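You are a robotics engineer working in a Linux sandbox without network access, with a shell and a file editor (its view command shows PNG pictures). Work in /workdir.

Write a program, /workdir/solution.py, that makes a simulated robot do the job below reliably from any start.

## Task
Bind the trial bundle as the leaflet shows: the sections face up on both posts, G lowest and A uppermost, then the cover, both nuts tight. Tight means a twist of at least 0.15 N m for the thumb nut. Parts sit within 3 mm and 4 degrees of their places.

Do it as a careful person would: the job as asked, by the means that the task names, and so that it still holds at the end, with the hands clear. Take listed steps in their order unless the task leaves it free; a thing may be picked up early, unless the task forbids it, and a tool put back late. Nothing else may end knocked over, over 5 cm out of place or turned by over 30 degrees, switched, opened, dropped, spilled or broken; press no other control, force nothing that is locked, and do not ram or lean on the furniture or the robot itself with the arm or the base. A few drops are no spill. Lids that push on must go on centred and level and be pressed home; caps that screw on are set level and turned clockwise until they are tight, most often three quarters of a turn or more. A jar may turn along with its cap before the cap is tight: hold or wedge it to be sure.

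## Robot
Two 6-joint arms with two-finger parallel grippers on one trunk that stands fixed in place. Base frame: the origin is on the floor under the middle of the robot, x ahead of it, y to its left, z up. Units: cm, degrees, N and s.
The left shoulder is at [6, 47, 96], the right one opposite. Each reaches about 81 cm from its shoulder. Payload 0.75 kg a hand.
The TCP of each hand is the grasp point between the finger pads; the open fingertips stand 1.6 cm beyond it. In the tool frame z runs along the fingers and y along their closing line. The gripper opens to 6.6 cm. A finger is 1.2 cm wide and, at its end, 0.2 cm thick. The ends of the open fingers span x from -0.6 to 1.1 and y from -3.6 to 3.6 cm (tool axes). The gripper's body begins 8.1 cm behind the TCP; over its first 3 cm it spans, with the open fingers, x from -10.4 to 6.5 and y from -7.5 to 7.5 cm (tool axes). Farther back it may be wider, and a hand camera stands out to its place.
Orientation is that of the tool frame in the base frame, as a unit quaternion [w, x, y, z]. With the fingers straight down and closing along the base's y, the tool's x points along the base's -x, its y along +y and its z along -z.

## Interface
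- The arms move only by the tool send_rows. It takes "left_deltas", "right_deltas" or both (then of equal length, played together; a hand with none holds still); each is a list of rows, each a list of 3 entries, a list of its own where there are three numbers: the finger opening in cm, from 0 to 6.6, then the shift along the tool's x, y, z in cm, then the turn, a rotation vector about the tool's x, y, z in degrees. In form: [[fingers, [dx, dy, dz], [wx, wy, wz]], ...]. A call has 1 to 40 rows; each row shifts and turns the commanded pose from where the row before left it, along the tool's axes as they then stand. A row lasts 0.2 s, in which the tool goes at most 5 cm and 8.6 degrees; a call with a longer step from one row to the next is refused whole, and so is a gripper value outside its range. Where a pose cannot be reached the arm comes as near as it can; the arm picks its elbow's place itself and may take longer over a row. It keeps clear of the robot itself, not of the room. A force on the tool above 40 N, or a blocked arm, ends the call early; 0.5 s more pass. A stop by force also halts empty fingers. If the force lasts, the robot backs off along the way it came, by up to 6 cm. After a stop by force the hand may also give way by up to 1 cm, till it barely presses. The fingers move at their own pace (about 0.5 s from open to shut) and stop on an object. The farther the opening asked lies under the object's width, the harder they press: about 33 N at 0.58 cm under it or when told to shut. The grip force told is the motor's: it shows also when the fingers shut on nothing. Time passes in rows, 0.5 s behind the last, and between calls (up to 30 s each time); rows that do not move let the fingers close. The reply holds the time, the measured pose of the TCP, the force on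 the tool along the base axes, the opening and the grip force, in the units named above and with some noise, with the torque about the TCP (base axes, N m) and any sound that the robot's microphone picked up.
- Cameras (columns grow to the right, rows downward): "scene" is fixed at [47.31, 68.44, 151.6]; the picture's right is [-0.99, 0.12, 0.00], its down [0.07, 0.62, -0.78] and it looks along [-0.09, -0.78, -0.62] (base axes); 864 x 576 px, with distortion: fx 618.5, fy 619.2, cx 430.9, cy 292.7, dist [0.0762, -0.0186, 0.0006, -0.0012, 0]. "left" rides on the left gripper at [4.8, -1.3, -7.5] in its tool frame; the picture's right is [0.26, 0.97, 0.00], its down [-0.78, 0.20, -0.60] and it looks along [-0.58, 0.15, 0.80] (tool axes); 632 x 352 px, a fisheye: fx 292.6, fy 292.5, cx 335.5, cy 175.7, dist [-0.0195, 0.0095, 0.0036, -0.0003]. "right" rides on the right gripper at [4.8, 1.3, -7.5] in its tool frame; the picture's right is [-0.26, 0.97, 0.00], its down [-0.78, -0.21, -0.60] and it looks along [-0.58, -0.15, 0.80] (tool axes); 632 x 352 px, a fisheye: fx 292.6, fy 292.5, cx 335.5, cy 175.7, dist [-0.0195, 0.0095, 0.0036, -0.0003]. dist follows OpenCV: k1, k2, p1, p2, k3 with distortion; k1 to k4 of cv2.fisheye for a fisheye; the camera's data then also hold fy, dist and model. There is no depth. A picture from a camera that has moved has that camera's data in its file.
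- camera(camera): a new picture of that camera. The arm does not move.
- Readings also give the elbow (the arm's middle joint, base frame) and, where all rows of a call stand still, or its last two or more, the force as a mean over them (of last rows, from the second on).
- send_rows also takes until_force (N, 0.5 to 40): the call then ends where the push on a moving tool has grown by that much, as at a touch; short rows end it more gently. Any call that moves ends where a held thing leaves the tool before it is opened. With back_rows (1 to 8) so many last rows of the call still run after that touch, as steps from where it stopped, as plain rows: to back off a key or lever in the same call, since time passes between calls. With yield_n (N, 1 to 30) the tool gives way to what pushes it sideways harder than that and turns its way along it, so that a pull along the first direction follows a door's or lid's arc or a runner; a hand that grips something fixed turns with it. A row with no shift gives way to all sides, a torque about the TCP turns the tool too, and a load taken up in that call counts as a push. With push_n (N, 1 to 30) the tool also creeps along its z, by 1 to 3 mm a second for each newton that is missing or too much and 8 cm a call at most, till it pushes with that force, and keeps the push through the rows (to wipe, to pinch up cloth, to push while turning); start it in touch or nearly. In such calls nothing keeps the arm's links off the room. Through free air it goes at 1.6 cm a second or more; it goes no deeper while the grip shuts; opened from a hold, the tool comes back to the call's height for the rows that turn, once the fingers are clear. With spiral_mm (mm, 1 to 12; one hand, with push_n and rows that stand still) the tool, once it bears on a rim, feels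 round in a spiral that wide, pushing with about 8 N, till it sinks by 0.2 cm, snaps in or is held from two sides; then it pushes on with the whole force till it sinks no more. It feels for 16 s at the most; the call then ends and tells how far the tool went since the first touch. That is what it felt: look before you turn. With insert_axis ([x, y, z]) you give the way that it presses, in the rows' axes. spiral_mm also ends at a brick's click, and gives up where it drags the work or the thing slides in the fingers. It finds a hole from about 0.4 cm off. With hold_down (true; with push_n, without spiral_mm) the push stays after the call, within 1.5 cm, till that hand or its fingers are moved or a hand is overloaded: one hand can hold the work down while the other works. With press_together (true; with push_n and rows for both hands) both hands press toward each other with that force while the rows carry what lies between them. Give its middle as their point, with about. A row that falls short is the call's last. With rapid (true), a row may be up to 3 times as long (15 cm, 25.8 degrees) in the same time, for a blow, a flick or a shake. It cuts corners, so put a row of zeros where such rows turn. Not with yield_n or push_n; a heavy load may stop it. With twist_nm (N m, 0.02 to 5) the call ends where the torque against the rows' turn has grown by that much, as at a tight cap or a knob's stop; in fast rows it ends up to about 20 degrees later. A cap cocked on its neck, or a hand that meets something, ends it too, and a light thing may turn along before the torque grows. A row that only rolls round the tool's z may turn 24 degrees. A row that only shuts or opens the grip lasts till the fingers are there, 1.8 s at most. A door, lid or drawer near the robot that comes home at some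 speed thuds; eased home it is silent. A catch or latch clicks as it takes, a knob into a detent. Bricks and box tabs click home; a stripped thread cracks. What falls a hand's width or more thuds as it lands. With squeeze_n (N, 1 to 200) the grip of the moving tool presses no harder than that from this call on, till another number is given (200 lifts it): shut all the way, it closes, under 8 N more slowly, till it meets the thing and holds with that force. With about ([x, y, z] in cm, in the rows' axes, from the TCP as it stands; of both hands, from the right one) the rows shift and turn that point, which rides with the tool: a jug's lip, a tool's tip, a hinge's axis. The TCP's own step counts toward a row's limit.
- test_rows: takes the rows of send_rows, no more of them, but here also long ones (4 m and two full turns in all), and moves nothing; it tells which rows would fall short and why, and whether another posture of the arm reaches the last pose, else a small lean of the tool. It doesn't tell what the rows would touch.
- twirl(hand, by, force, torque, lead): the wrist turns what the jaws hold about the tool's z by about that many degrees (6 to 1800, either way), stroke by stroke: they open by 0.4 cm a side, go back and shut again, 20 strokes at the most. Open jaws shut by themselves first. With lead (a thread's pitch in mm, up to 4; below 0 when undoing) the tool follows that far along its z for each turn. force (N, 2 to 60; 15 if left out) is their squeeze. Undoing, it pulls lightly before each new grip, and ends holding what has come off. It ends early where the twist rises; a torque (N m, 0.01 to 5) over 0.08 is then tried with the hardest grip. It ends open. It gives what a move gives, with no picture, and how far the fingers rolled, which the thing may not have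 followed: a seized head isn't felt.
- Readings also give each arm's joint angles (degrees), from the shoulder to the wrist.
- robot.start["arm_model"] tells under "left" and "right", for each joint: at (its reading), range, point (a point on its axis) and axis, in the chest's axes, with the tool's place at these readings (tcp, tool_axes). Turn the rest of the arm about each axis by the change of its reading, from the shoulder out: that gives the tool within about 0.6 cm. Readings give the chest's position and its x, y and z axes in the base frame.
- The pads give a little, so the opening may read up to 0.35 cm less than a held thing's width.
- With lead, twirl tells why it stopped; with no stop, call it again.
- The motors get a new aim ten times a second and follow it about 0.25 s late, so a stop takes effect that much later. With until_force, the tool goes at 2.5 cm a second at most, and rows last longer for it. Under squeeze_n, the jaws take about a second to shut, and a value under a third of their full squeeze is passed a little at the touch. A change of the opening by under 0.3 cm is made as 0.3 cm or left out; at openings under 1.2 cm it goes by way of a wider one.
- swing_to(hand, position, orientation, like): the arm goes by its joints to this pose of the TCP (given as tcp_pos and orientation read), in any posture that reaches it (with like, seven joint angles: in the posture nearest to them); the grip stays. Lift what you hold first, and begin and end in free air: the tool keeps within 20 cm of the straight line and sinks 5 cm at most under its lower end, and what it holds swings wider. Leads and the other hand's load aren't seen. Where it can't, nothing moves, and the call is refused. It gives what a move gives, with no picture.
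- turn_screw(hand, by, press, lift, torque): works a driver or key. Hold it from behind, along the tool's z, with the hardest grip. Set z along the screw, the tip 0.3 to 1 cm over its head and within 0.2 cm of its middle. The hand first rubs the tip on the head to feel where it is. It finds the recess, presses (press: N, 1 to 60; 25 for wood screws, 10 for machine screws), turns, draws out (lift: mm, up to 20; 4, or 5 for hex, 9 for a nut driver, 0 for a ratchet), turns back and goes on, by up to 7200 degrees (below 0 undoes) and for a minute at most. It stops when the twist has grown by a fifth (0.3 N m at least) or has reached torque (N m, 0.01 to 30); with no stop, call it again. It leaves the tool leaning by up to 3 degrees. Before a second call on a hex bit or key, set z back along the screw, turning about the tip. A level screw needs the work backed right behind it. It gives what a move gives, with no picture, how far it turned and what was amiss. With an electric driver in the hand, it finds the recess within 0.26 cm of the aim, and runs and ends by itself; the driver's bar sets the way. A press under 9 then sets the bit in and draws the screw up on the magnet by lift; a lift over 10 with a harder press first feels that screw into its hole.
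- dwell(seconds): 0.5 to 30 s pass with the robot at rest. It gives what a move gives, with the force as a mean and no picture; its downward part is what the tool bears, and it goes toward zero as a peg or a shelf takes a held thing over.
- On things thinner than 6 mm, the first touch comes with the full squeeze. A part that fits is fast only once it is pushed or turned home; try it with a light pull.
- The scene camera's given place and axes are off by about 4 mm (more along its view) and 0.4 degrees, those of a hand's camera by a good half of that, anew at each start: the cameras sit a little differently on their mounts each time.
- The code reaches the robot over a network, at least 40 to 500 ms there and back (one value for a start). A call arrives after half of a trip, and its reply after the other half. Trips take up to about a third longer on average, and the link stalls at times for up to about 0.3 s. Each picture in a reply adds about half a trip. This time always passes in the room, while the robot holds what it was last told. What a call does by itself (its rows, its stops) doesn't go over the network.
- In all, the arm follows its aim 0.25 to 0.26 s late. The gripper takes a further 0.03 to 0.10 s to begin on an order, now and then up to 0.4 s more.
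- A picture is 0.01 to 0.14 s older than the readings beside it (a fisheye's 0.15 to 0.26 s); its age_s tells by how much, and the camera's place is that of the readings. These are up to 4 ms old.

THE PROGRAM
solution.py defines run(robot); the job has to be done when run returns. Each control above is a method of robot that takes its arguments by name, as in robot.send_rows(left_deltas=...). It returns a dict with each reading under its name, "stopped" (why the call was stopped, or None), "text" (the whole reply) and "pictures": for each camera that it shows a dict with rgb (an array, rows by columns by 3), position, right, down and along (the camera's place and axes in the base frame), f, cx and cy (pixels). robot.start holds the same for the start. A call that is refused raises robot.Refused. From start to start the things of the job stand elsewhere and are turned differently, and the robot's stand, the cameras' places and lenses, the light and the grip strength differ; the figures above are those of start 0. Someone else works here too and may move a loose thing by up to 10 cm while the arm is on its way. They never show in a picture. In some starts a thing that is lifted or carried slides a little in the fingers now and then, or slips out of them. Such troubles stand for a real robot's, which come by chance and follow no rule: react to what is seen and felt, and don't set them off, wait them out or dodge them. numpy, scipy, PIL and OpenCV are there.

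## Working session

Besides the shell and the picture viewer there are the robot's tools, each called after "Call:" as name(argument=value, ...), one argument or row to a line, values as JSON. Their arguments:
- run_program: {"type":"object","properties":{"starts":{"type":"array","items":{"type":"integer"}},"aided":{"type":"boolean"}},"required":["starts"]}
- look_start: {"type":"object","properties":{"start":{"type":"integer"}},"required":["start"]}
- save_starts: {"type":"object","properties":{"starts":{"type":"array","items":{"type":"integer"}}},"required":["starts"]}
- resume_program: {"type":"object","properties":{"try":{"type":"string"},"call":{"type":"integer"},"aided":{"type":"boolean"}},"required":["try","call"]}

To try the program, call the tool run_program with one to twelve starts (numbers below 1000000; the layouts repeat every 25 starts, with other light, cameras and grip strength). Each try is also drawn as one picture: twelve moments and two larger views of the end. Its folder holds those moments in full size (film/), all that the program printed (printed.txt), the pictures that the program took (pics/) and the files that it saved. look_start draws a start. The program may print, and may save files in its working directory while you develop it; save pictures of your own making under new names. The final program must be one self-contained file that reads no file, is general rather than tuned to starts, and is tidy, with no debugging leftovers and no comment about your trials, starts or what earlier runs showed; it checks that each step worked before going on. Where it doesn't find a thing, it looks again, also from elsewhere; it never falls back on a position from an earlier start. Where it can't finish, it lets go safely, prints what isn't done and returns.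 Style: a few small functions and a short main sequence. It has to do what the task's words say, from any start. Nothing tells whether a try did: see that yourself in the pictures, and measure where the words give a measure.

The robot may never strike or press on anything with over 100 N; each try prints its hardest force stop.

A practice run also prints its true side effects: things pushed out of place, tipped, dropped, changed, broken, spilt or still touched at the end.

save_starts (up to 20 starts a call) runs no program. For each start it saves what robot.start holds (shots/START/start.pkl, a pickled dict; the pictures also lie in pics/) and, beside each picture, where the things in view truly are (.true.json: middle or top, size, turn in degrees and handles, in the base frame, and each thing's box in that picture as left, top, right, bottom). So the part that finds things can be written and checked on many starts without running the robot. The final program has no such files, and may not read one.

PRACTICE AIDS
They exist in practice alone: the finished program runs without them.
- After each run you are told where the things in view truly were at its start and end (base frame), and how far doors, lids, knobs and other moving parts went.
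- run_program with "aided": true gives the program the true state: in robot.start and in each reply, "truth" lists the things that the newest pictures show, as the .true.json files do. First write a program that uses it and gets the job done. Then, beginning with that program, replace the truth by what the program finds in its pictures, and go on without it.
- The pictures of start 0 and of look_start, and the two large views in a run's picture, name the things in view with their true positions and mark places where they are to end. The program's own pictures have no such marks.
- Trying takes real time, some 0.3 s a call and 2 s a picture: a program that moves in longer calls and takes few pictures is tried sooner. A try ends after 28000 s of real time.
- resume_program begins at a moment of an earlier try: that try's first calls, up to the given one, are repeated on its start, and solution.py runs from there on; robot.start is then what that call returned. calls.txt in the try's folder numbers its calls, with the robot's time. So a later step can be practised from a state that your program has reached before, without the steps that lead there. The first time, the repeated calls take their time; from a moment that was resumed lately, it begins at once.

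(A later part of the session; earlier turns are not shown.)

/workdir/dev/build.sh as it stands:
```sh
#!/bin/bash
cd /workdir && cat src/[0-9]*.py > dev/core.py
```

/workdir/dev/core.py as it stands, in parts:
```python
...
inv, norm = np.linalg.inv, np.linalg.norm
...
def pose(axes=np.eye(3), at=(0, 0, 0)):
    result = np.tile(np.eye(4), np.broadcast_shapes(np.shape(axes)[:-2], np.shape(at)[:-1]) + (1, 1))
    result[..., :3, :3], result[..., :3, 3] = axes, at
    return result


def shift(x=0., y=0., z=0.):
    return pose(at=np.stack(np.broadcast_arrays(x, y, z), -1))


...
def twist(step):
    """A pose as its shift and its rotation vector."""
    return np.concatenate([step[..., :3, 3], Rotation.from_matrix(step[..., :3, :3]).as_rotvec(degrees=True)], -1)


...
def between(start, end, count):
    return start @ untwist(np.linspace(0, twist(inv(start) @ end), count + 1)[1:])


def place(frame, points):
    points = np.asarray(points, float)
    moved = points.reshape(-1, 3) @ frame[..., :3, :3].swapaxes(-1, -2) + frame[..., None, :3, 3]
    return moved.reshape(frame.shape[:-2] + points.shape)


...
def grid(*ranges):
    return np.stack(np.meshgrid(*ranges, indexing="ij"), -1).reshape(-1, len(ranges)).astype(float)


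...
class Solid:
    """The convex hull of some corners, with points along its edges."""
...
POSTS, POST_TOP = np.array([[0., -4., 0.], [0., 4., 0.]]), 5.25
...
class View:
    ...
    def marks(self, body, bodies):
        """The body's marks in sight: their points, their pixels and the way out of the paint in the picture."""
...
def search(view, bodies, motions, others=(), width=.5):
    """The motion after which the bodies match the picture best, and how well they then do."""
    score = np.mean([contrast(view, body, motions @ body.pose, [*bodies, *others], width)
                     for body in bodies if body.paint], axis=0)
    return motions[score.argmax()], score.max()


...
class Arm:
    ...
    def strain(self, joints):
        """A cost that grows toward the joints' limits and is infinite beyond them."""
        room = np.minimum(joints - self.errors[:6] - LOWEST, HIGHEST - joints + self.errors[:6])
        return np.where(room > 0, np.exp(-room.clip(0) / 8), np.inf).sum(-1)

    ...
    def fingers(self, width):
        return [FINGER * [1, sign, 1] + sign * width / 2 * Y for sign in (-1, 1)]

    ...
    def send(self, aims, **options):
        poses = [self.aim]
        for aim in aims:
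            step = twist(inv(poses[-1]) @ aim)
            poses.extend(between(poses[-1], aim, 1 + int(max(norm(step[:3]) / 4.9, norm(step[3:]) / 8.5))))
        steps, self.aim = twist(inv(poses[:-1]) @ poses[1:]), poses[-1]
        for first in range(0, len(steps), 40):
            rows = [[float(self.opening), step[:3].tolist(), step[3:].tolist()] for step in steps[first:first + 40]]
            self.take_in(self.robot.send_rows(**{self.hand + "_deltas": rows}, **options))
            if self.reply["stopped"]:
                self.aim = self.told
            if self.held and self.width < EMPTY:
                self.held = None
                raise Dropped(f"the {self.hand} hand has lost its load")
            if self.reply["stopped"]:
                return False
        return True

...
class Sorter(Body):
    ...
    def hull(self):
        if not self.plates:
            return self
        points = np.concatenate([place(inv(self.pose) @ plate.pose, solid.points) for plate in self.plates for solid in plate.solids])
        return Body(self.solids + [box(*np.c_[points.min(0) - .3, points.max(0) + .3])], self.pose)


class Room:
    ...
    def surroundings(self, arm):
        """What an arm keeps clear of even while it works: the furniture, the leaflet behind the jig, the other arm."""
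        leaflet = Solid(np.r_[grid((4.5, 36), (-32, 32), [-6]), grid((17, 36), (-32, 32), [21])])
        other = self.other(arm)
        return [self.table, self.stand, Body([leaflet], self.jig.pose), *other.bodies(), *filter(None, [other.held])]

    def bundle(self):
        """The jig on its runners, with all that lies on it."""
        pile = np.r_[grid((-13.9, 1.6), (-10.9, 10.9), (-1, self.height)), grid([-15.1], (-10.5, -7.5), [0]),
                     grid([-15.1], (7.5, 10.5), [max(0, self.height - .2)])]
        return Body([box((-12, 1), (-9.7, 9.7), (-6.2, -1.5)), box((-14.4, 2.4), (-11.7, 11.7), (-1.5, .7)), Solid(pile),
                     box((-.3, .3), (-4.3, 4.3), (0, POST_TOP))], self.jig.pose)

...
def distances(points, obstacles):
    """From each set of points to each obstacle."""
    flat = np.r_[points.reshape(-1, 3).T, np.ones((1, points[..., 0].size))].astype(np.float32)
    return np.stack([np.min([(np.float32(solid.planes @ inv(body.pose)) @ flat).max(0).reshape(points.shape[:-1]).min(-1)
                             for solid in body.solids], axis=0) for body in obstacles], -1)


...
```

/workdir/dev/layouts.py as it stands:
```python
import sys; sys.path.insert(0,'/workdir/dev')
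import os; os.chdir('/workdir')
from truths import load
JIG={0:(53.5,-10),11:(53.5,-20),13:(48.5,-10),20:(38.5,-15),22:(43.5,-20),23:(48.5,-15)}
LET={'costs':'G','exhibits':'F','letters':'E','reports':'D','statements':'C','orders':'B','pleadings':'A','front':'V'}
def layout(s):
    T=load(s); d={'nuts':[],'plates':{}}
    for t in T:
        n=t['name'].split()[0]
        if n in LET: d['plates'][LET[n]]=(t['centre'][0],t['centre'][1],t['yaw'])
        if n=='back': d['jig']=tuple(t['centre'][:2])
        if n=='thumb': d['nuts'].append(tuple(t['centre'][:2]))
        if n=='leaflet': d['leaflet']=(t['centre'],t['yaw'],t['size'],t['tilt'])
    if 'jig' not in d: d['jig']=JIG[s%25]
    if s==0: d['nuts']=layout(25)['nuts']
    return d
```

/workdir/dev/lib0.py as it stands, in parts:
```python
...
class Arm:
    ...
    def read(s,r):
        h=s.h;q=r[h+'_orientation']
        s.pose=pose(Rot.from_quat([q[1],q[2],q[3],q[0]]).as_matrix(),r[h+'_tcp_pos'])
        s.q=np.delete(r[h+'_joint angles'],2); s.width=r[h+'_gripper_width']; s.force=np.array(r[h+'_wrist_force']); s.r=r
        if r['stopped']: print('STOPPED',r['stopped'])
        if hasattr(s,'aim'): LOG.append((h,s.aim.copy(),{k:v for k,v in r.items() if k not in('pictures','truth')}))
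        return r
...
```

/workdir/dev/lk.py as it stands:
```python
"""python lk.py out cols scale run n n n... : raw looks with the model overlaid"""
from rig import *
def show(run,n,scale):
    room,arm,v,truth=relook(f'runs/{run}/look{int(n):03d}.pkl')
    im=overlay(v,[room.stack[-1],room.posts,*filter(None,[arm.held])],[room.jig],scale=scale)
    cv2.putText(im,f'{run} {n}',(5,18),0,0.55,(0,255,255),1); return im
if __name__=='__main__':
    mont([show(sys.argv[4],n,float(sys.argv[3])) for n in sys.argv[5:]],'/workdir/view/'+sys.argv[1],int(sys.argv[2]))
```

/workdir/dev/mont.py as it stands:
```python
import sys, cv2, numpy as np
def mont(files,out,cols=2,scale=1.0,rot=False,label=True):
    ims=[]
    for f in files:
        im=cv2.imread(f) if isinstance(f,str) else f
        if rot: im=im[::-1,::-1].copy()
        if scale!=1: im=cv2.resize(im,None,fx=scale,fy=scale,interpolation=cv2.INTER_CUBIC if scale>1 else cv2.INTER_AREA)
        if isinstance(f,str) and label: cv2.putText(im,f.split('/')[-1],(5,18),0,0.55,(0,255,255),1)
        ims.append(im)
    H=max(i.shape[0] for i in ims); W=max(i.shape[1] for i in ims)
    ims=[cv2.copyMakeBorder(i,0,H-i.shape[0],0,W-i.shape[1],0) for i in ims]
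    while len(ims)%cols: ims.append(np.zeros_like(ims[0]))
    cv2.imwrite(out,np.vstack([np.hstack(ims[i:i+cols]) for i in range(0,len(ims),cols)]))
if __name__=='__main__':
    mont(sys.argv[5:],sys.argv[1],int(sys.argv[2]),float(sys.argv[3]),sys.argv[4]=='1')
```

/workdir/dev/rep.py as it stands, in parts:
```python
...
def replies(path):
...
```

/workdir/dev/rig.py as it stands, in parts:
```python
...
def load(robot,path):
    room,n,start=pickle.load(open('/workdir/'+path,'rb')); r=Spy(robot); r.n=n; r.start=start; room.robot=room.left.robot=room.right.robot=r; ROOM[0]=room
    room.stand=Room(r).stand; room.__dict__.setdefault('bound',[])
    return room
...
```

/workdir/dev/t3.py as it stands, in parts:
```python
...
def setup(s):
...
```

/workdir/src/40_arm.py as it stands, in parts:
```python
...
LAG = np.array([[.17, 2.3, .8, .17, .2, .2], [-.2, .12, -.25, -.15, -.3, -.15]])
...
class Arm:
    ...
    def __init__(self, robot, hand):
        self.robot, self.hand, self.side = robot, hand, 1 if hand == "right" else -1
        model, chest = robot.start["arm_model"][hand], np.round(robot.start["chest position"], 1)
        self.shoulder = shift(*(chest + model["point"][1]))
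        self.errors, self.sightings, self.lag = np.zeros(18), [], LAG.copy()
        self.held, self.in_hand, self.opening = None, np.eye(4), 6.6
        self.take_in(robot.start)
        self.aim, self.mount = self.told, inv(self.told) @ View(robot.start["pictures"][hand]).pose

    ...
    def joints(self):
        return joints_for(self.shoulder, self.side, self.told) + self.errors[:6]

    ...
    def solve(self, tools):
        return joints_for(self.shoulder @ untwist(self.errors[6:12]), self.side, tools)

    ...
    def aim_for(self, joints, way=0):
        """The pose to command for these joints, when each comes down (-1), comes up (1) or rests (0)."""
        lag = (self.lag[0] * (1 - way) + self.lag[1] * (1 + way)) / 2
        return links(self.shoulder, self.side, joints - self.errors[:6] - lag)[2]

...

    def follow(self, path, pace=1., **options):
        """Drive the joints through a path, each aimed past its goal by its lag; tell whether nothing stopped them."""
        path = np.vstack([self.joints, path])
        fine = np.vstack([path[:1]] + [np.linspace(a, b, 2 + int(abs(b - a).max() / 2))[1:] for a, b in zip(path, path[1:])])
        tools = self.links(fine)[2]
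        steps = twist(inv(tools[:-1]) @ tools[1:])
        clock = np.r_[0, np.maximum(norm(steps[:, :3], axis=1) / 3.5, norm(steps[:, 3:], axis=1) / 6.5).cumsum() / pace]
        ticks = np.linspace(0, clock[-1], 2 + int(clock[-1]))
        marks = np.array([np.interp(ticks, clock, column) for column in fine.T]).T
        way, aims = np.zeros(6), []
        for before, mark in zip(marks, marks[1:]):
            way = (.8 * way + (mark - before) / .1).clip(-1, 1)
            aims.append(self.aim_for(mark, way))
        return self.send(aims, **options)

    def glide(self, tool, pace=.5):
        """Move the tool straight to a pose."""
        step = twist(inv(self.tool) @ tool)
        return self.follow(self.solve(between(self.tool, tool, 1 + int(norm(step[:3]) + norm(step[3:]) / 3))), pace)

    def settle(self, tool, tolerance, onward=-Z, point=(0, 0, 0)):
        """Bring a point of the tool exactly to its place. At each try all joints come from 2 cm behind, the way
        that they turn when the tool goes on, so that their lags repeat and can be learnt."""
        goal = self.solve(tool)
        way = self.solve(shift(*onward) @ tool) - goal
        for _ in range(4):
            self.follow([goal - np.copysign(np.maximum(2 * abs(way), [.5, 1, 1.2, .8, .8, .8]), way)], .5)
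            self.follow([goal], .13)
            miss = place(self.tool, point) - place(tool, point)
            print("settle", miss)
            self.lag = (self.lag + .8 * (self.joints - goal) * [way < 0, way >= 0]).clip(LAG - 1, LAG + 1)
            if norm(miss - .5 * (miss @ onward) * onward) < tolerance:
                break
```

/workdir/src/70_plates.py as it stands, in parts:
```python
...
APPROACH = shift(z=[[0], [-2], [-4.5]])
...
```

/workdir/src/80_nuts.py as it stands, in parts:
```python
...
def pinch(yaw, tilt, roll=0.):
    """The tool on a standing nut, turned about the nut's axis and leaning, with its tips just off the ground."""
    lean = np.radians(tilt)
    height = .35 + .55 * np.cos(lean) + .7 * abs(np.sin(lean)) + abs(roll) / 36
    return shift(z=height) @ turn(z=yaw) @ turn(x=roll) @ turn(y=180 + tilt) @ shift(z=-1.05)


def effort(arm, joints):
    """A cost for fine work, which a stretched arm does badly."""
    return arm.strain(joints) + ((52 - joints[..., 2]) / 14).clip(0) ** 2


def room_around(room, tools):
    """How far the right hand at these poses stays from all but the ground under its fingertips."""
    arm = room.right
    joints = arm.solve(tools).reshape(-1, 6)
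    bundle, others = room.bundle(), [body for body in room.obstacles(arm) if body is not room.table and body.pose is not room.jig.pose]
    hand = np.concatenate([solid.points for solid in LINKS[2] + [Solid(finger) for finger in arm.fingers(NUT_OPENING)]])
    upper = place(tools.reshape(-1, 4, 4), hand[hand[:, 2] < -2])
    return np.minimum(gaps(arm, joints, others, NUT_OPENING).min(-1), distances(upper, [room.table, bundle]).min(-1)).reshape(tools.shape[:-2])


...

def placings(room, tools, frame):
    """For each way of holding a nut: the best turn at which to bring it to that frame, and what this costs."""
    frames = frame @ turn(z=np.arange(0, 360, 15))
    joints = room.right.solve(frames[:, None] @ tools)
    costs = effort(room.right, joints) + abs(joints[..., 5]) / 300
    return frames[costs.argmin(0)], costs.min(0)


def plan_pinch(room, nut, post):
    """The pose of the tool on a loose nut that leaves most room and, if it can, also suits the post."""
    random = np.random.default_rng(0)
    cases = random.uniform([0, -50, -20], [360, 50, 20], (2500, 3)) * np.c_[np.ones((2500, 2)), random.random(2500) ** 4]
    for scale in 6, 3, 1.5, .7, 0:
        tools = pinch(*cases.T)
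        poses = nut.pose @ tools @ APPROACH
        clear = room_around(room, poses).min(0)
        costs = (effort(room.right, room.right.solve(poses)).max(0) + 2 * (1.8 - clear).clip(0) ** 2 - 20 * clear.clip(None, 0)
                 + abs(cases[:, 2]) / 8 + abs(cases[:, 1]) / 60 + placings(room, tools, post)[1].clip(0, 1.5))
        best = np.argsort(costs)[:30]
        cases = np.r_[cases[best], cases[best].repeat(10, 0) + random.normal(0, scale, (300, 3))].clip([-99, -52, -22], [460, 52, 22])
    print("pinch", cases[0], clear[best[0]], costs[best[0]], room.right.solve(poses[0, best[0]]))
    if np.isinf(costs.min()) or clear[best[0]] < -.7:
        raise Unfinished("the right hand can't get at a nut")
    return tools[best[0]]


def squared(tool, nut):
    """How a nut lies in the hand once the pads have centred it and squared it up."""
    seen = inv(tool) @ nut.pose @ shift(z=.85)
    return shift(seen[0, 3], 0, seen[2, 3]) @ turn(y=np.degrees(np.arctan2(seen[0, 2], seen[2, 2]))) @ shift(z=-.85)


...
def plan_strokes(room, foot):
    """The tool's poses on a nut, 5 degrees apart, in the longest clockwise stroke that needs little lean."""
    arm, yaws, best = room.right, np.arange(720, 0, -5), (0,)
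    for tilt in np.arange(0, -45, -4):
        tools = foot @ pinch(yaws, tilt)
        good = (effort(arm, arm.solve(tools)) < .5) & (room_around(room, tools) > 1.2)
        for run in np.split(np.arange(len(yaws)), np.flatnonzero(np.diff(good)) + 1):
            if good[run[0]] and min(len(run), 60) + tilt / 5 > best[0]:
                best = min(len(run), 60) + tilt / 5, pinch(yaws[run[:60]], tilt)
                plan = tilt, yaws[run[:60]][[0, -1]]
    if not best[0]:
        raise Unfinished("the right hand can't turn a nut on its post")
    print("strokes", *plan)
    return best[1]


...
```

```bash
cd /workdir && grep '^691 stroke\|^583 stroke' runs/028_start17/log.txt | cut -c1-400; awk '/^#(69[0-9]|70[0-3]) /{p=1} /^#704 /{p=0} p' runs/028_start17/replies.txt | grep '^#\|right_tcp\|right_grip' | tr '\n' ' ' | sed 's/#/\n#/g; s/send<//g; s/send_rows//g; s/right_//g' | cut -c1-150; echo; sed -n '/^69[0-9]/p;/^70[0-9]/p' runs/028_start17/quiet.txt; awk '/^#(47[6-9]|48[0-6]) /{p=1} /^#487 /{p=0} p' runs/028_start17/replies.txt | grep '^#\|right_tcp\|right_grip\|right_wrist' | tr '\n' ' ' | sed 's/#/\n#/g; s/send<//g; s/send_rows//g; s/right_//g' | cut -c1-170
```

```text
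583 stroke 2555 15:0.11/-0.0/2.18 30:0.08/-0.0/2.18 45:0.13/-0.0/2.18 60:0.14/-0.0/2.18 75:0.17/-0.0/2.18 90:0.15/-0.0/2.18 105:0.13/0.0/2.18 120:0.19/0.0/2.18 135:0.18/0.0/2.18 150:0.21/0.1/2.18 165:-0.04/0.0/2.07 180:0.19/0.1/2.04 195:0.31/0.1/2.04  T[49.6, -24.0][84.3, 85.6] y20 t0
691 stroke 2065 180:0.07/0.1/2.04 195:0.01/0.0/2.04 210:0.04/0.1/2.04 225:0.07/0.2/2.04 240:0.06/0.1/2.04 255:0.03/0.2/2.04 270:0.04/0.2/2.04 285:0.08/0.1/2.04 295:0.09/0.1/2.04  T[49.6, -16.1][84.3, 85.7] y103 t0

#690 follow<stroke  {'deltas': 3} tcp_pos: [49.5, -15.77, 86.72] gripper_width: 2.04 
#691 follow<stroke  {'deltas': 2} tcp_pos: [49.59, -15.77, 86.53] gripper_width: 2.04 
#692 grip<screw_down  {'deltas': 2, 'squeeze_n': 200} tcp_pos: [49.71, -15.8, 86.8] gripper_width: 3.51 
#693 follow<screw_down  {'deltas': 40} tcp_pos: [49.75, -15.8, 88.56] gripper_width: 3.51 
#694 follow<screw_down  {'deltas': 6} tcp_pos: [49.78, -15.8, 88.57] gripper_width: 3.51 
#695 follow<settle  {'deltas': 1} tcp_pos: [49.87, -16.66, 88.67] gripper_width: 3.51 
#696 follow<settle  {'deltas': 6} tcp_pos: [49.86, -15.74, 86.75] gripper_width: 3.51 
#697 follow<settle  {'deltas': 2} tcp_pos: [50.02, -16.61, 89.0] gripper_width: 3.51 
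#698 follow<settle  {'deltas': 6} tcp_pos: [49.89, -15.71, 86.96] gripper_width: 3.51 
#699 follow<settle  {'deltas': 1} tcp_pos: [50.11, -16.54, 89.07] gripper_width: 3.51 
#700 follow<settle  {'deltas': 6} tcp_pos: [49.92, -15.74, 86.75] gripper_width: 3.51 
#701 follow<settle  {'deltas': 2} tcp_pos: [50.2, -16.67, 88.95] gripper_width: 3.51 
#702 follow<settle  {'deltas': 6} tcp_pos: [49.94, -15.7, 86.99] gripper_width: 3.51 
#703 grip<screw_down  {'deltas': 2, 'squeeze_n': 200} tcp_pos: [50.32, -15.7, 87.48] gripper_width: 1.55 

696 settle [0.23 0.16 0.27]
698 settle [0.26 0.19 0.48]
700 settle [0.29 0.16 0.27]
702 settle [0.31 0.2  0.51]

#476 look<look<screw_down camera {'camera': 'right'} 
#477 follow<settle  {'deltas': 1} tcp_pos: [49.88, -24.16, 89.0] wrist_force: [5.0, 3.1, -2.0] gripper_width: 3.51 
#478 follow<settle  {'deltas': 6} tcp_pos: [49.69, -24.0, 86.17] wrist_force: [-2.0, -0.4, 1.4] gripper_width: 3.51 
#479 grip<screw_down  {'deltas': 2, 'squeeze_n': 200} tcp_pos: [49.65, -23.91, 86.17] wrist_force: [-2.1, -1.0, 0.0] gripper_width: 2.15 
#480 follow<stroke  {'deltas': 40} tcp_pos: [49.67, -23.9, 86.78] wrist_force: [-2.1, -0.9, -1.4] gripper_width: 2.15 
#481 follow<stroke  {'deltas': 6} tcp_pos: [49.72, -23.86, 86.88] wrist_force: [-1.8, -1.8, -0.4] gripper_width: 2.15 
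#482 grip<screw_down  {'deltas': 2, 'squeeze_n': 200} tcp_pos: [49.7, -23.82, 86.89] wrist_force: [3.9, 2.0, -0.3] gripper_width: 3.48 
#483 follow<screw_down  {'deltas': 40} tcp_pos: [49.69, -23.81, 88.28] wrist_force: [-3.6, -1.9, -1.8] gripper_width: 3.48 
#484 follow<screw_down  {'deltas': 6} tcp_pos: [49.71, -23.78, 88.19] wrist_force: [-0.2, 0.2, -2.2] gripper_width: 3.48 
#485 follow<settle  {'deltas': 1} tcp_pos: [49.81, -24.29, 89.02] wrist_force: [7.8, 3.8, -0.7] gripper_width: 3.48 
#486 follow<settle  {'deltas': 6} tcp_pos: [49.92, -23.78, 86.75] wrist_force: [1.4, 1.1, 3.5] gripper_width: 3.48 
```

```bash
cd /workdir && cat > dev/creep.py <<'EOF'
import re,sys,glob,numpy as np
for d in sorted(sum((glob.glob(f'runs/{a}_start*') for a in sys.argv[1:]),[])):
    T=open(d+'/replies.txt').read().split('\n#'); out=[]; P=[]
    for t in T:
        m=re.search(r'right_tcp_pos: \[(.*)\]',t); P.append((t.split('\n')[0],np.array(eval(m.group(1))) if m else None, re.search(r'right_gripper_width: ([\d.]+)',t).group(1) if m else 0))
    for i,(h,p,w) in enumerate(P):
        if 'grip<screw_down' in h and float(w)<3:
            j=i+1
            while 'stroke' in P[j][0]: j+=1
            a=p-P[i-1][1]; b=P[j-1][1]-p; c=P[j][1]-P[j-1][1]
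            out.append(f"{a[2]:.1f}/{b[2]:.1f}/{c[2]:.1f}")
    if out: print(d[5:],*out)
EOF
python dev/creep.py 026 028 | sed 's/0\././g'
```

```text
026_start0 .0/2.1/-.0 .0/2.0/-.0 -.0/2.0/-.1 .0/2.0/-.0 -.0/2.0/-.1 -.0/2.0/-.0 -.1/2.0/-.1 .0/2.0/-.0 -.1/2.0/.1 -.0/2.0/.0 .0/2.0/-.0 -.1/2.0/-.0 -.1/2.0/-.1 -.1/2.1/-.1 -.0/2.0/-.0 .0/2.0/-.0 .0/2.0/-.1 -.1/2.0/-.0 .1/2.0/.0 -.1/2.0/-.0
026_start11 -.1/.3/.0 -.0/.3/-.1 -.0/.3/.1 -.1/.3/.0 -.0/.3/.0 -.1/.3/-.0 -.0/.2/.1 -.1/.3/.0 -.0/.3/.0 -.1/.3/-.0 -.1/.3/-.0 -.0/.2/.1 -.0/.3/-.0 -.0/.3/.0 -.1/.2/.1 -.1/.3/.1 -.0/-.1/-.0
026_start3 -.1/-.1/-.2 -.0/.0/.0 -.0/-.0/-.0 -.1/-.1/-.2 -.2/-.1/.0 -.0/-.1/.0 -.1/-.1/-.2 -.0/.0/.0
026_start4 -.0/.0/.0 -.0/-.0/.0 .0/-.0/.0 -.0/.1/.0 -.0/-.1/.0 .0/-.0/.0 -.0/-.1/.0 -.0/-.0/-.0 .0/-.1/.0 .1/-.1/.0 .0/-.1/-.0 -.0/-.1/-.0 -.0/-.1/.0 -.0/-.1/.0 -.0/-.1/.1 -.0/-.1/.1
028_start11 -.0/.3/-.0 -.0/.3/-.2 -.1/.3/-.1 .0/.3/-.0 -.1/.3/-.2 -.0/.3/-.2 -.1/.3/-.1 -.2/.3/-.0 -.0/.3/-.2 -.2/.3/-.0 -.0/.3/.1 -.0/.3/-.1 -.1/.3/-.0 -.2/.3/-.1 -.2/.3/.0 -.1/.3/-.1 -.3/.2/.0 -.1/.1/.0 -.0/.5/-.0 -.1/.5/-.1 -.0/.5/-.1 -.1/.5/.0 -.0/.5/-.2 .0/.5/.3 -.0/.5/-.1 -.3/.5/.0 -.1/.5/-.1 -.1/.5/-.0 -.1/.5/-.2 -.0/.5/-.1 -.0/.6/.4 -.1/.5/.2 -.1/.5/-.0 -.1/.5/-.1 -.0/.5/-.1 .0/.5/-.1 -.1/.5/.0 -.2/.2/.0 -.1/.0/-.1
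028_start14 -.0/-.0/.0 -.0/-.1/.0 .0/-.1/-.0 -.0/-.0/.0 -.1/-.0/-.0 -.1/.0/-.0 -.0/-.1/-.0 -.0/-.0/.0 -.0/-.0/.0 -.0/-.0/-.0 -.0/.0/-.0 -.1/.0/-.0 -.0/-.0/.1 .0/-.0/.1 -.0/-.1/.1 .0/-.1/.1 .0/-.0/-.0
028_start17 .0/.7/.0 -.0/.0/.1 -.0/.0/.0 -.1/.1/.0 -.1/.2/.1 -.0/.0/.0 -.1/.1/-.0 -.0/.0/.1 -.1/.1/.1 -.1/.2/-.0 .0/.0/.0 .0/-.0/.0 -.0/.1/.1 .0/.1/.3 .0/-.1/-.0 .2/-.2/.3 .5/.0/.2
028_start18 .0/.1/.0 -.0/.1/.0 -.2/-.1/.3 -.1/-.0/.0 .0/.1/.1 .0/-.0/-.0 .0/-.1/-.2 .0/.1/.3 -.0/.0/.3
028_start3 -.1/-.0/-.0 -.0/-.0/-.1 -.1/-.1/.1 .0/-.0/-.0 -.0/-.0/.1 -.1/-.1/-.0 -.1/-.0/.1 -.0/.1/-.0
```

```bash
cd /workdir && python - <<'EOF'
import re
p='src/40_arm.py'; s=open(p).read()
s=s.replace("self.errors, self.sightings, self.lag = np.zeros(18), [], LAG.copy()","self.errors, self.sightings, self.sag = np.zeros(18), [], np.zeros(6)")
s=s.replace("lag = (self.lag[0] * (1 - way) + self.lag[1] * (1 + way)) / 2","lag = self.sag + (LAG[0] * (1 - way) + LAG[1] * (1 + way)) / 2")
s=s.replace("def follow(self, path, pace=1., **options):","def follow(self, path, pace=1., way=None, **options):")
s=s.replace("""        way, aims = np.zeros(6), []
        for before, mark in zip(marks, marks[1:]):
            way = (.8 * way + (mark - before) / .1).clip(-1, 1)
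            aims.append(self.aim_for(mark, way))
""","""        trend, aims = np.zeros(6), []
        for before, mark in zip(marks, marks[1:]):
            trend = (.8 * trend + (mark - before) / .1).clip(-1, 1)
            aims.append(self.aim_for(mark, trend if way is None else way))
""")
s=s.replace("""        way = self.solve(shift(*onward) @ tool) - goal
        for _ in range(4):
            self.follow([goal - np.copysign(np.maximum(2 * abs(way), [.5, 1, 1.2, .8, .8, .8]), way)], .5)
            self.follow([goal], .13)
""","""        run_up = 2 * (self.solve(shift(*onward) @ tool) - goal)
        way = np.copysign(1, run_up)
        for _ in range(4):
            self.follow([goal - way * np.maximum(abs(run_up), [.5, 1, 1.2, .8, .8, .8])], .5, -way)
            self.follow([goal], .13, way)
""")
s=s.replace("self.lag = (self.lag + .8 * (self.joints - goal) * [way < 0, way >= 0]).clip(LAG - 1, LAG + 1)","self.sag = (self.sag + .8 * (self.joints - goal)).clip(-1, 1)")
s=s.replace('''        """Move the tool straight to a pose."""
        step = twist(inv(self.tool) @ tool)
        return self.follow(self.solve(between(self.tool, tool, 1 + int(norm(step[:3]) + norm(step[3:]) / 3))), pace)
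''','''        """Move the tool straight to a pose; go on when it's only stopped by parting from what it has let go."""
        step = twist(inv(self.tool) @ tool)
        if not self.follow(self.solve(between(self.tool, tool, 1 + int(norm(step[:3]) + norm(step[3:]) / 3))), pace):
            if "left the tool" in self.reply["stopped"]:
                self.glide(tool, pace)
''')
open(p,'w').write(s)

p='src/80_nuts.py'; s=open(p).read()
s=s.replace('''def room_around(room, tools):
    """How far the right hand at these poses stays from all but the ground under its fingertips."""
    arm = room.right
''','''def room_around(room, arm, tools):
    """How far a hand at these poses stays from all but the ground under its fingertips."""
''')
s=s.replace('''def placings(room, tools, frame):''','''def placings(arm, tools, frame):''').replace('''    joints = room.right.solve(frames[:, None] @ tools)
    costs = effort(room.right, joints) + abs(joints[..., 5]) / 300''','''    joints = arm.solve(frames[:, None] @ tools)
    costs = effort(arm, joints) + abs(joints[..., 5]) / 300''')
a=s.index('def plan_pinch'); b=s.index('def squared')
s=s[:a]+'''def resting_place(room, arm):
    return room.jig.pose @ shift(-8, 6 * (arm is room.left), room.height)


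def plan_pinch(room, arm, nut, post):
    """The pose of an arm's tool on a loose nut that leaves most room and, if it can, also suits the post; and its cost."""
    random, most = np.random.default_rng(0), np.array([np.inf, 52, 12])
    cases = random.uniform([0, -50, -12], [360, 50, 12], (2500, 3)) * np.c_[np.ones((2500, 2)), random.random(2500) ** 3]
    for scale in 6, 3, 1.5, .7, 0:
        tools = pinch(*cases.T)
        poses = nut.pose @ tools @ APPROACH
        clear = room_around(room, arm, poses).min(0)
        costs = (effort(arm, arm.solve(poses)).max(0) + 2 * (1.8 - clear).clip(0) ** 2 - 20 * clear.clip(None, 0)
                 + abs(cases[:, 2]) / 8 + abs(cases[:, 1]) / 60 + placings(arm, tools, resting_place(room, arm))[1] / 4
                 + (placings(arm, tools, post)[1].clip(0, 1.5) if arm is room.right else 3))
        best = np.argsort(costs)[:30]
        cases = np.r_[cases[best], cases[best].repeat(10, 0) + random.normal(0, scale, (300, 3))].clip(-most, most)
    print("pinch", arm.hand, cases[0], clear[best[0]], costs[best[0]], arm.solve(poses[0, best[0]]))
    return costs[best[0]], tools[best[0]], arm


'''+s[b:]
s=s.replace("room_around(room, tools) > 1.2","room_around(room, arm, tools) > 1.2")
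open(p,'w').write(s)
p='src/70_plates.py'; s=open(p).read()
s=s.replace("room_around(room, tools)","room_around(room, arm, tools)")
open(p,'w').write(s)
EOF
dev/build.sh; cd dev; cat > n9.py <<'EOF'
from t3 import *
out=[]
core.print=lambda *a:out.append(f"{a[1][0]} {a[4]:.1f} c{a[3]:.1f} {a[2].round().astype(int)%[360,999,999]-0} J{a[5][1:3].round()}".replace('  ',' '))
for s in range(25):
    room=setup(s)
    for so in room.sorters: so.plates=[]
    room.stack+=room.plates
    for nut in room.nuts:
        out.clear(); post=room.jig.pose@shift(0,4,POST_TOP)
        c=core.plan_pinch(room,room.right,nut,post)[0]
        if c>2.5:
            core.plan_pinch(room,room.left,nut,post); print(s,room.jig.pose[:2,3],nut.pose[:2,3],*out,sep=' | ')
EOF
python n9.py
```

```text
3 | [ 54.7 -15. ] | [45.  -0.3] | r 6.8 c0.6 [332 947 11] J[69. 46.] | l 6.2 c0.8 [306 968  0] J[49. 78.]
9 | [ 59.7 -20. ] | [57.7 -2.6] | r 25.8 c-0.5 [ 29 970 988] J[68. 37.] | l 81.1 c-2.1 [105 50 990] J[68. 48.]
11 | [ 59.7 -20. ] | [43.7 -7.2] | r 3.3 c0.8 [278 985  5] J[59. 52.] | l 81.5 c-2.2 [101 51 998] J[56. 73.]
12 | [ 44.7 -15. ] | [18.3 -4.2] | r 5.4 c0.2 [180 977  0] J[42. 88.] | l 8.5 c0.2 [181 976  0] J[56. 60.]
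18 | [ 54.7 -15. ] | [45.1  0.8] | r 7.2 c0.5 [295 992 12] J[66. 37.] | l 9.7 c0.5 [290 974 987] J[54. 65.]
20 | [ 44.7 -15. ] | [ 23.7 -11.1] | r 5.8 c0.1 [181  5  0] J[ 30. 111.] | l 10.7 c0.1 [ 55 17 991] J[55. 61.]
```

```bash
cd /workdir && python - <<'EOF'
p='src/80_nuts.py'; s=open(p).read()
s=s.replace('''def resting_place(room, arm):
    return room.jig.pose @ shift(-8, 6 * (arm is room.left), room.height)


''','')
s=s.replace(''' + abs(cases[:, 1]) / 60 + placings(arm, tools, resting_place(room, arm))[1] / 4
                 + (placings(arm, tools, post)[1].clip(0, 1.5) if arm is room.right else 3))''',''' + abs(cases[:, 1]) / 60
                 + (placings(arm, tools, post)[1].clip(0, 1.5) if arm is room.right else 2.5))''')
open(p,'w').write(s)
EOF
dev/build.sh; cd dev; sed -i 's/{a\[2\].round().astype(int)%\[360,999,999\]-0}/{a[2].round().astype(int)}/' n9.py; python n9.py
```

```text
3 | [ 54.7 -15. ] | [45.  -0.3] | r 6.4 c0.7 [288 -9 12] J[67. 36.] | l 3.1 c1.6 [282 -16  0] J[58. 54.]
9 | [ 59.7 -20. ] | [57.7 -2.6] | r 33.7 c-0.8 [206 33 12] J[67. 42.] | l 52.8 c-1.3 [343 -39 -11] J[69. 39.]
11 | [ 59.7 -20. ] | [43.7 -7.2] | r 3.4 c0.9 [ 31 -51  0] J[ 42. 109.] | l 6.8 c0.8 [102 21 -10] J[62. 47.]
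12 | [ 44.7 -15. ] | [18.3 -4.2] | r 5.4 c0.2 [180 -23  0] J[42. 88.] | l 8.0 c0.2 [180 -23  0] J[56. 60.]
18 | [ 54.7 -15. ] | [45.1  0.8] | r 7.2 c0.5 [295 -7 12] J[66. 37.] | l 4.1 c1.1 [291 -9  0] J[61. 48.]
20 | [ 44.7 -15. ] | [ 23.7 -11.1] | r 5.8 c0.1 [181  5  0] J[ 30. 111.] | l 8.7 c0.2 [239 -9  5] J[60. 49.]
```

```bash
cd /workdir/dev; python - <<'EOF'
from t3 import *
import json
for f in glob.glob('/workdir/shots/9/pics/*scene.true.json'):
    for t in json.load(open(f)) if isinstance(json.load(open(f)),list) else json.load(open(f))['things']:
        if t['name'].split()[0] in('paper','leaflet','thumb','back'): print({k:v for k,v in t.items() if k in('name','centre','size','yaw')})
room=setup(9)
for so in room.sorters: so.plates=[]
room.stack+=room.plates
nut=[n for n in room.nuts if n.pose[0,3]>50][0]
for arm in room.left,room.right:
  cases=grid(np.arange(0,360,6),np.arange(-64,65,4),[-12,0,12]); tools=nut.pose@pinch(*cases.T); J=arm.solve(tools); ok=np.isfinite(arm.strain(J))
  hand = np.concatenate([solid.points for solid in LINKS[2] + [Solid(finger) for finger in arm.fingers(NUT_OPENING)]])
  obs=[room.table,room.bundle(),room.sorters[0],room.surroundings(arm)[2]]
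  D=distances(place(tools[ok],hand[hand[:,2]<-2]),obs)
  print(arm.hand,ok.sum())
  for name,d in [('all',D.min(1)),('nosorter',D[:,[0,1,3]].min(1)),('nobundle',D[:,[0,2,3]].min(1))]:
    for i in np.argsort(-d+.2*effort(arm,J[ok]))[:2]: print('  ',name,cases[ok][i],D[i].round(1),J[ok][i].round())
EOF
python lk.py x.png 1 1.5 028_start9 105 >/dev/null; python mont.py /workdir/view/s9.png 1 1.5 0 /workdir/shots/9/pics/000_scene.png 2>&1 | tail -1; ls /workdir/shots/9/pics
```

```text
{'name': 'thumb nut', 'centre': [57.7, -2.6, 74.6], 'size': [2.3, 2.3, 1.3], 'yaw': 10.0}
{'name': 'thumb nut', 'centre': [34.7, -23.2, 74.6], 'size': [2.3, 2.3, 1.3], 'yaw': 83.0}
{'name': 'paper sorter', 'centre': [47.9, 11.7, 76.5], 'size': [20.0, 16.0, 5.0], 'yaw': -89.0}
{'name': 'back board', 'centre': [53.5, -20.0, 82.7], 'size': [21.6, 15.4, 5.4], 'yaw': -90.0}
left 289
   all [342. -40. -12.] [ 2.1  2.2 -1.5  7.1] [ 47.  68.  43. -20.  30.  46.]
   all [162.  52.   0.] [-1.5  0.8 -1.6  7.9] [  51.   69.   47.  -58.   30. -104.]
   nosorter [318. -40.   0.] [ 2.7  2.9 -2.2  5.9] [44. 68. 43. -3. 30.  4.]
   nosorter [312. -40.   0.] [ 2.7  3.6 -2.2  5.6] [ 43.  68.  42.   7.  30. -10.]
   nobundle [342. -40. -12.] [ 2.1  2.2 -1.5  7.1] [ 47.  68.  43. -20.  30.  46.]
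   nobundle [162.  52.   0.] [-1.5  0.8 -1.6  7.9] [  51.   69.   47.  -58.   30. -104.]
right 738
   all [ 30. -32. -12.] [ 2.5 -0.7  0.2  7.2] [ 46.  66.  43. -27.  45.  28.]
   all [ 24. -32. -12.] [ 2.5 -0.7 -0.1  7.5] [ 47.  69.  38. -29.  51.  34.]
   nosorter [ 30. -32. -12.] [ 2.5 -0.7  0.2  7.2] [ 46.  66.  43. -27.  45.  28.]
   nosorter [ 24. -32. -12.] [ 2.5 -0.7 -0.1  7.5] [ 47.  69.  38. -29.  51.  34.]
   nobundle [ 66. -32.   0.] [ 3.1 -2.1  3.1  4.4] [ 36.  66.  43.  22.  45. -42.]
   nobundle [252.  32.   0.] [ 3.3 -1.9  3.3  4.1] [ 35.  69.  38.  25.  50. 131.]
000_left.json
000_left.png
000_left.true.json
000_right.json
000_right.png
000_right.true.json
000_scene.json
000_scene.png
000_scene.true.json
```

View /workdir/runs/028_start9/film.png

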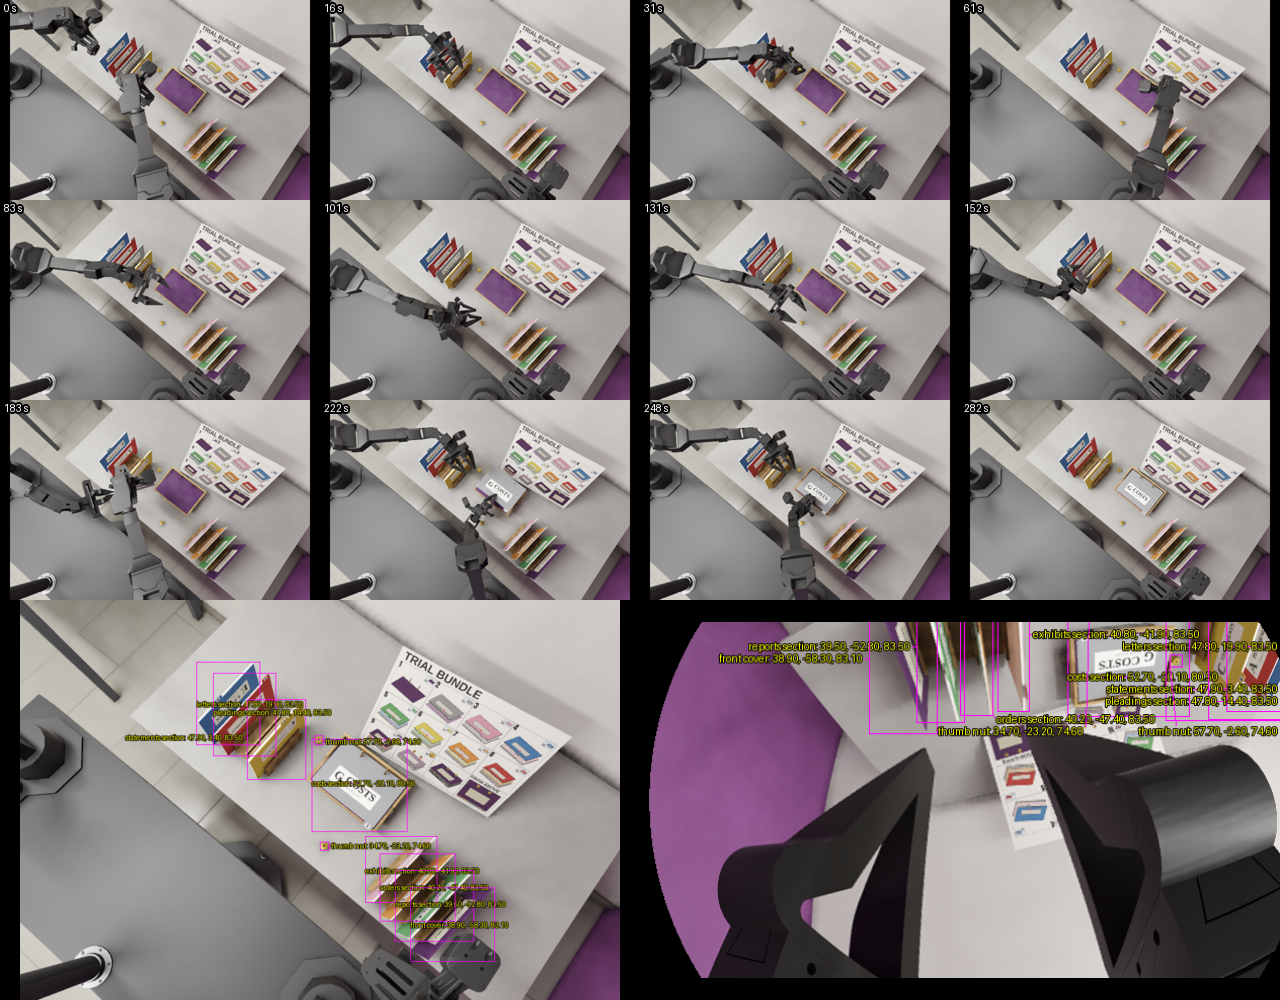

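```bash
cd /workdir/dev; python - <<'EOF'
from t3 import *
for s,k in (9,50),(18,44),(3,44):
 for laid in 0,1,5:
  room=setup(s)
  for p in room.plates[:laid]:
      [so for so in room.sorters if p in so.plates][0].plates.remove(p); room.stack.append(p)
  nut=[n for n in room.nuts if n.pose[0,3]>k][0]
  for arm in room.right,:
    for R in 0,12:
      cases=grid(np.arange(0,360,4),np.arange(-64,65,2),[-R,R]); tools=nut.pose@pinch(*cases.T); J=arm.solve(tools); ok=np.isfinite(arm.strain(J))
      hand = np.concatenate([solid.points for solid in LINKS[2] + [Solid(finger) for finger in arm.fingers(NUT_OPENING)]])
      obs=[room.table,room.bundle(),room.sorters[0].hull(),room.surroundings(arm)[2]]
      D=distances(place(tools[ok],hand[hand[:,2]<-2]),obs); d=D.min(1)
      i=np.argmin(-d+.2*effort(arm,J[ok])); print(s,laid,cases[ok][i],D[i].round(1),J[ok][i].round())
EOF
```

```text
9 0 [ 20. -42.   0.] [ 2.5 -0.4 -0.2  7.4] [ 46.  61.  59. -40.  27.  56.]
9 0 [208.  44.  12.] [ 0.3 -0.4 -0.5  7.7] [  47.   61.   60.  -51.   28. -126.]
9 1 [ 20. -42.   0.] [ 2.5 -0.4 -0.2  7.4] [ 46.  61.  59. -40.  27.  56.]
9 1 [208.  44.  12.] [ 0.3 -0.4 -0.5  7.7] [  47.   61.   60.  -51.   28. -126.]
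9 5 [  0. -50.   0.] [ 1.1 -1.  -1.   9.2] [ 51.  67.  49. -59.  44.  88.]
9 5 [204.  36.  12.] [ 2.2 -0.3 -0.2  7.6] [  48.   65.   46.  -34.   43. -140.]
18 0 [272.  16.   0.] [ 3.9  0.3 -0.1  9.7] [ 47.  61.  48.  13.  60. 129.]
18 0 [272.  16.  12.] [ 3.3 -0.  -0.1 11.4] [ 50.  54.  62.   3.  44. 135.]
18 1 [272.  16.   0.] [ 3.9  0.3 -0.1  9.7] [ 47.  61.  48.  13.  60. 129.]
18 1 [272.  16.  12.] [ 3.3 -0.  -0.1 11.4] [ 50.  54.  62.   3.  44. 135.]
18 5 [252.   6.   0.] [ 4.1  0.2  0.4 10.2] [ 50.  69.  31.   2.  75. 157.]
18 5 [280.  -2.  12.] [ 3.6  1.1  1.1 11.6] [ 54.  66.  37. -10.  70. 137.]
3 0 [272.   6.   0.] [ 4.1  0.5  2.8 10. ] [ 49.  67.  36.   4.  73. 136.]
3 0 [272.  -4.  12.] [ 3.5  1.4  2.2 11.8] [ 54.  67.  36. -12.  73. 146.]
3 1 [272.   6.   0.] [ 4.1  0.5  2.8 10. ] [ 49.  67.  36.   4.  73. 136.]
3 1 [272.  -4.  12.] [ 3.5  1.4  2.2 11.8] [ 54.  67.  36. -12.  73. 146.]
3 5 [268.   4.   0.] [ 4.2  0.6  3.8 10.2] [ 49.  69.  31.   3.  77. 141.]
3 5 [272.  -4.  12.] [ 3.5  1.3  3.2 11.8] [ 54.  67.  36. -12.  73. 146.]
```

```bash
cd /workdir && python - <<'EOF'
p='src/80_nuts.py'; s=open(p).read()
s=s.replace("+ .7 * abs(np.sin(lean)) + abs(roll) / 36","+ .7 * abs(np.sin(lean)) + np.clip(abs(roll) / 50 - .25, 0, 1)")
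s=s.replace("np.array([np.inf, 52, 12])","np.array([np.inf, 52, 22])").replace("[0, -50, -12], [360, 50, 12]","[0, -50, -22], [360, 50, 22]")
s=s.replace("+ abs(cases[:, 2]) / 8 +","+ abs(cases[:, 2]) / 6 +")
open(p,'w').write(s)
EOF
dev/build.sh; cd dev; python n9.py
```

```text
3 | [ 54.7 -15. ] | [45.  -0.3] | r 7.4 c0.6 [297 -17 16] J[66. 40.] | l 3.1 c1.6 [281 -16  0] J[58. 54.]
9 | [ 59.7 -20. ] | [57.7 -2.6] | r 21.7 c-0.3 [ 29 -32 -19] J[69. 38.] | l 62.9 c-1.6 [307 -36 16] J[69. 39.]
11 | [ 59.7 -20. ] | [43.7 -7.2] | r 3.4 c0.9 [ 31 -51  0] J[ 42. 109.] | l 8.0 c0.6 [97 21 -9] J[64. 45.]
12 | [ 44.7 -15. ] | [18.3 -4.2] | r 5.3 c0.2 [180 -22  0] J[42. 89.] | l 7.9 c0.2 [180 -22  0] J[56. 60.]
18 | [ 54.7 -15. ] | [45.1  0.8] | r 7.7 c0.5 [303 -14 15] J[65. 41.] | l 4.1 c1.1 [291 -9  0] J[61. 48.]
20 | [ 44.7 -15. ] | [ 23.7 -11.1] | r 6.0 c0.1 [182  5  0] J[ 30. 110.] | l 9.8 c0.1 [242 -8  4] J[61. 48.]
```

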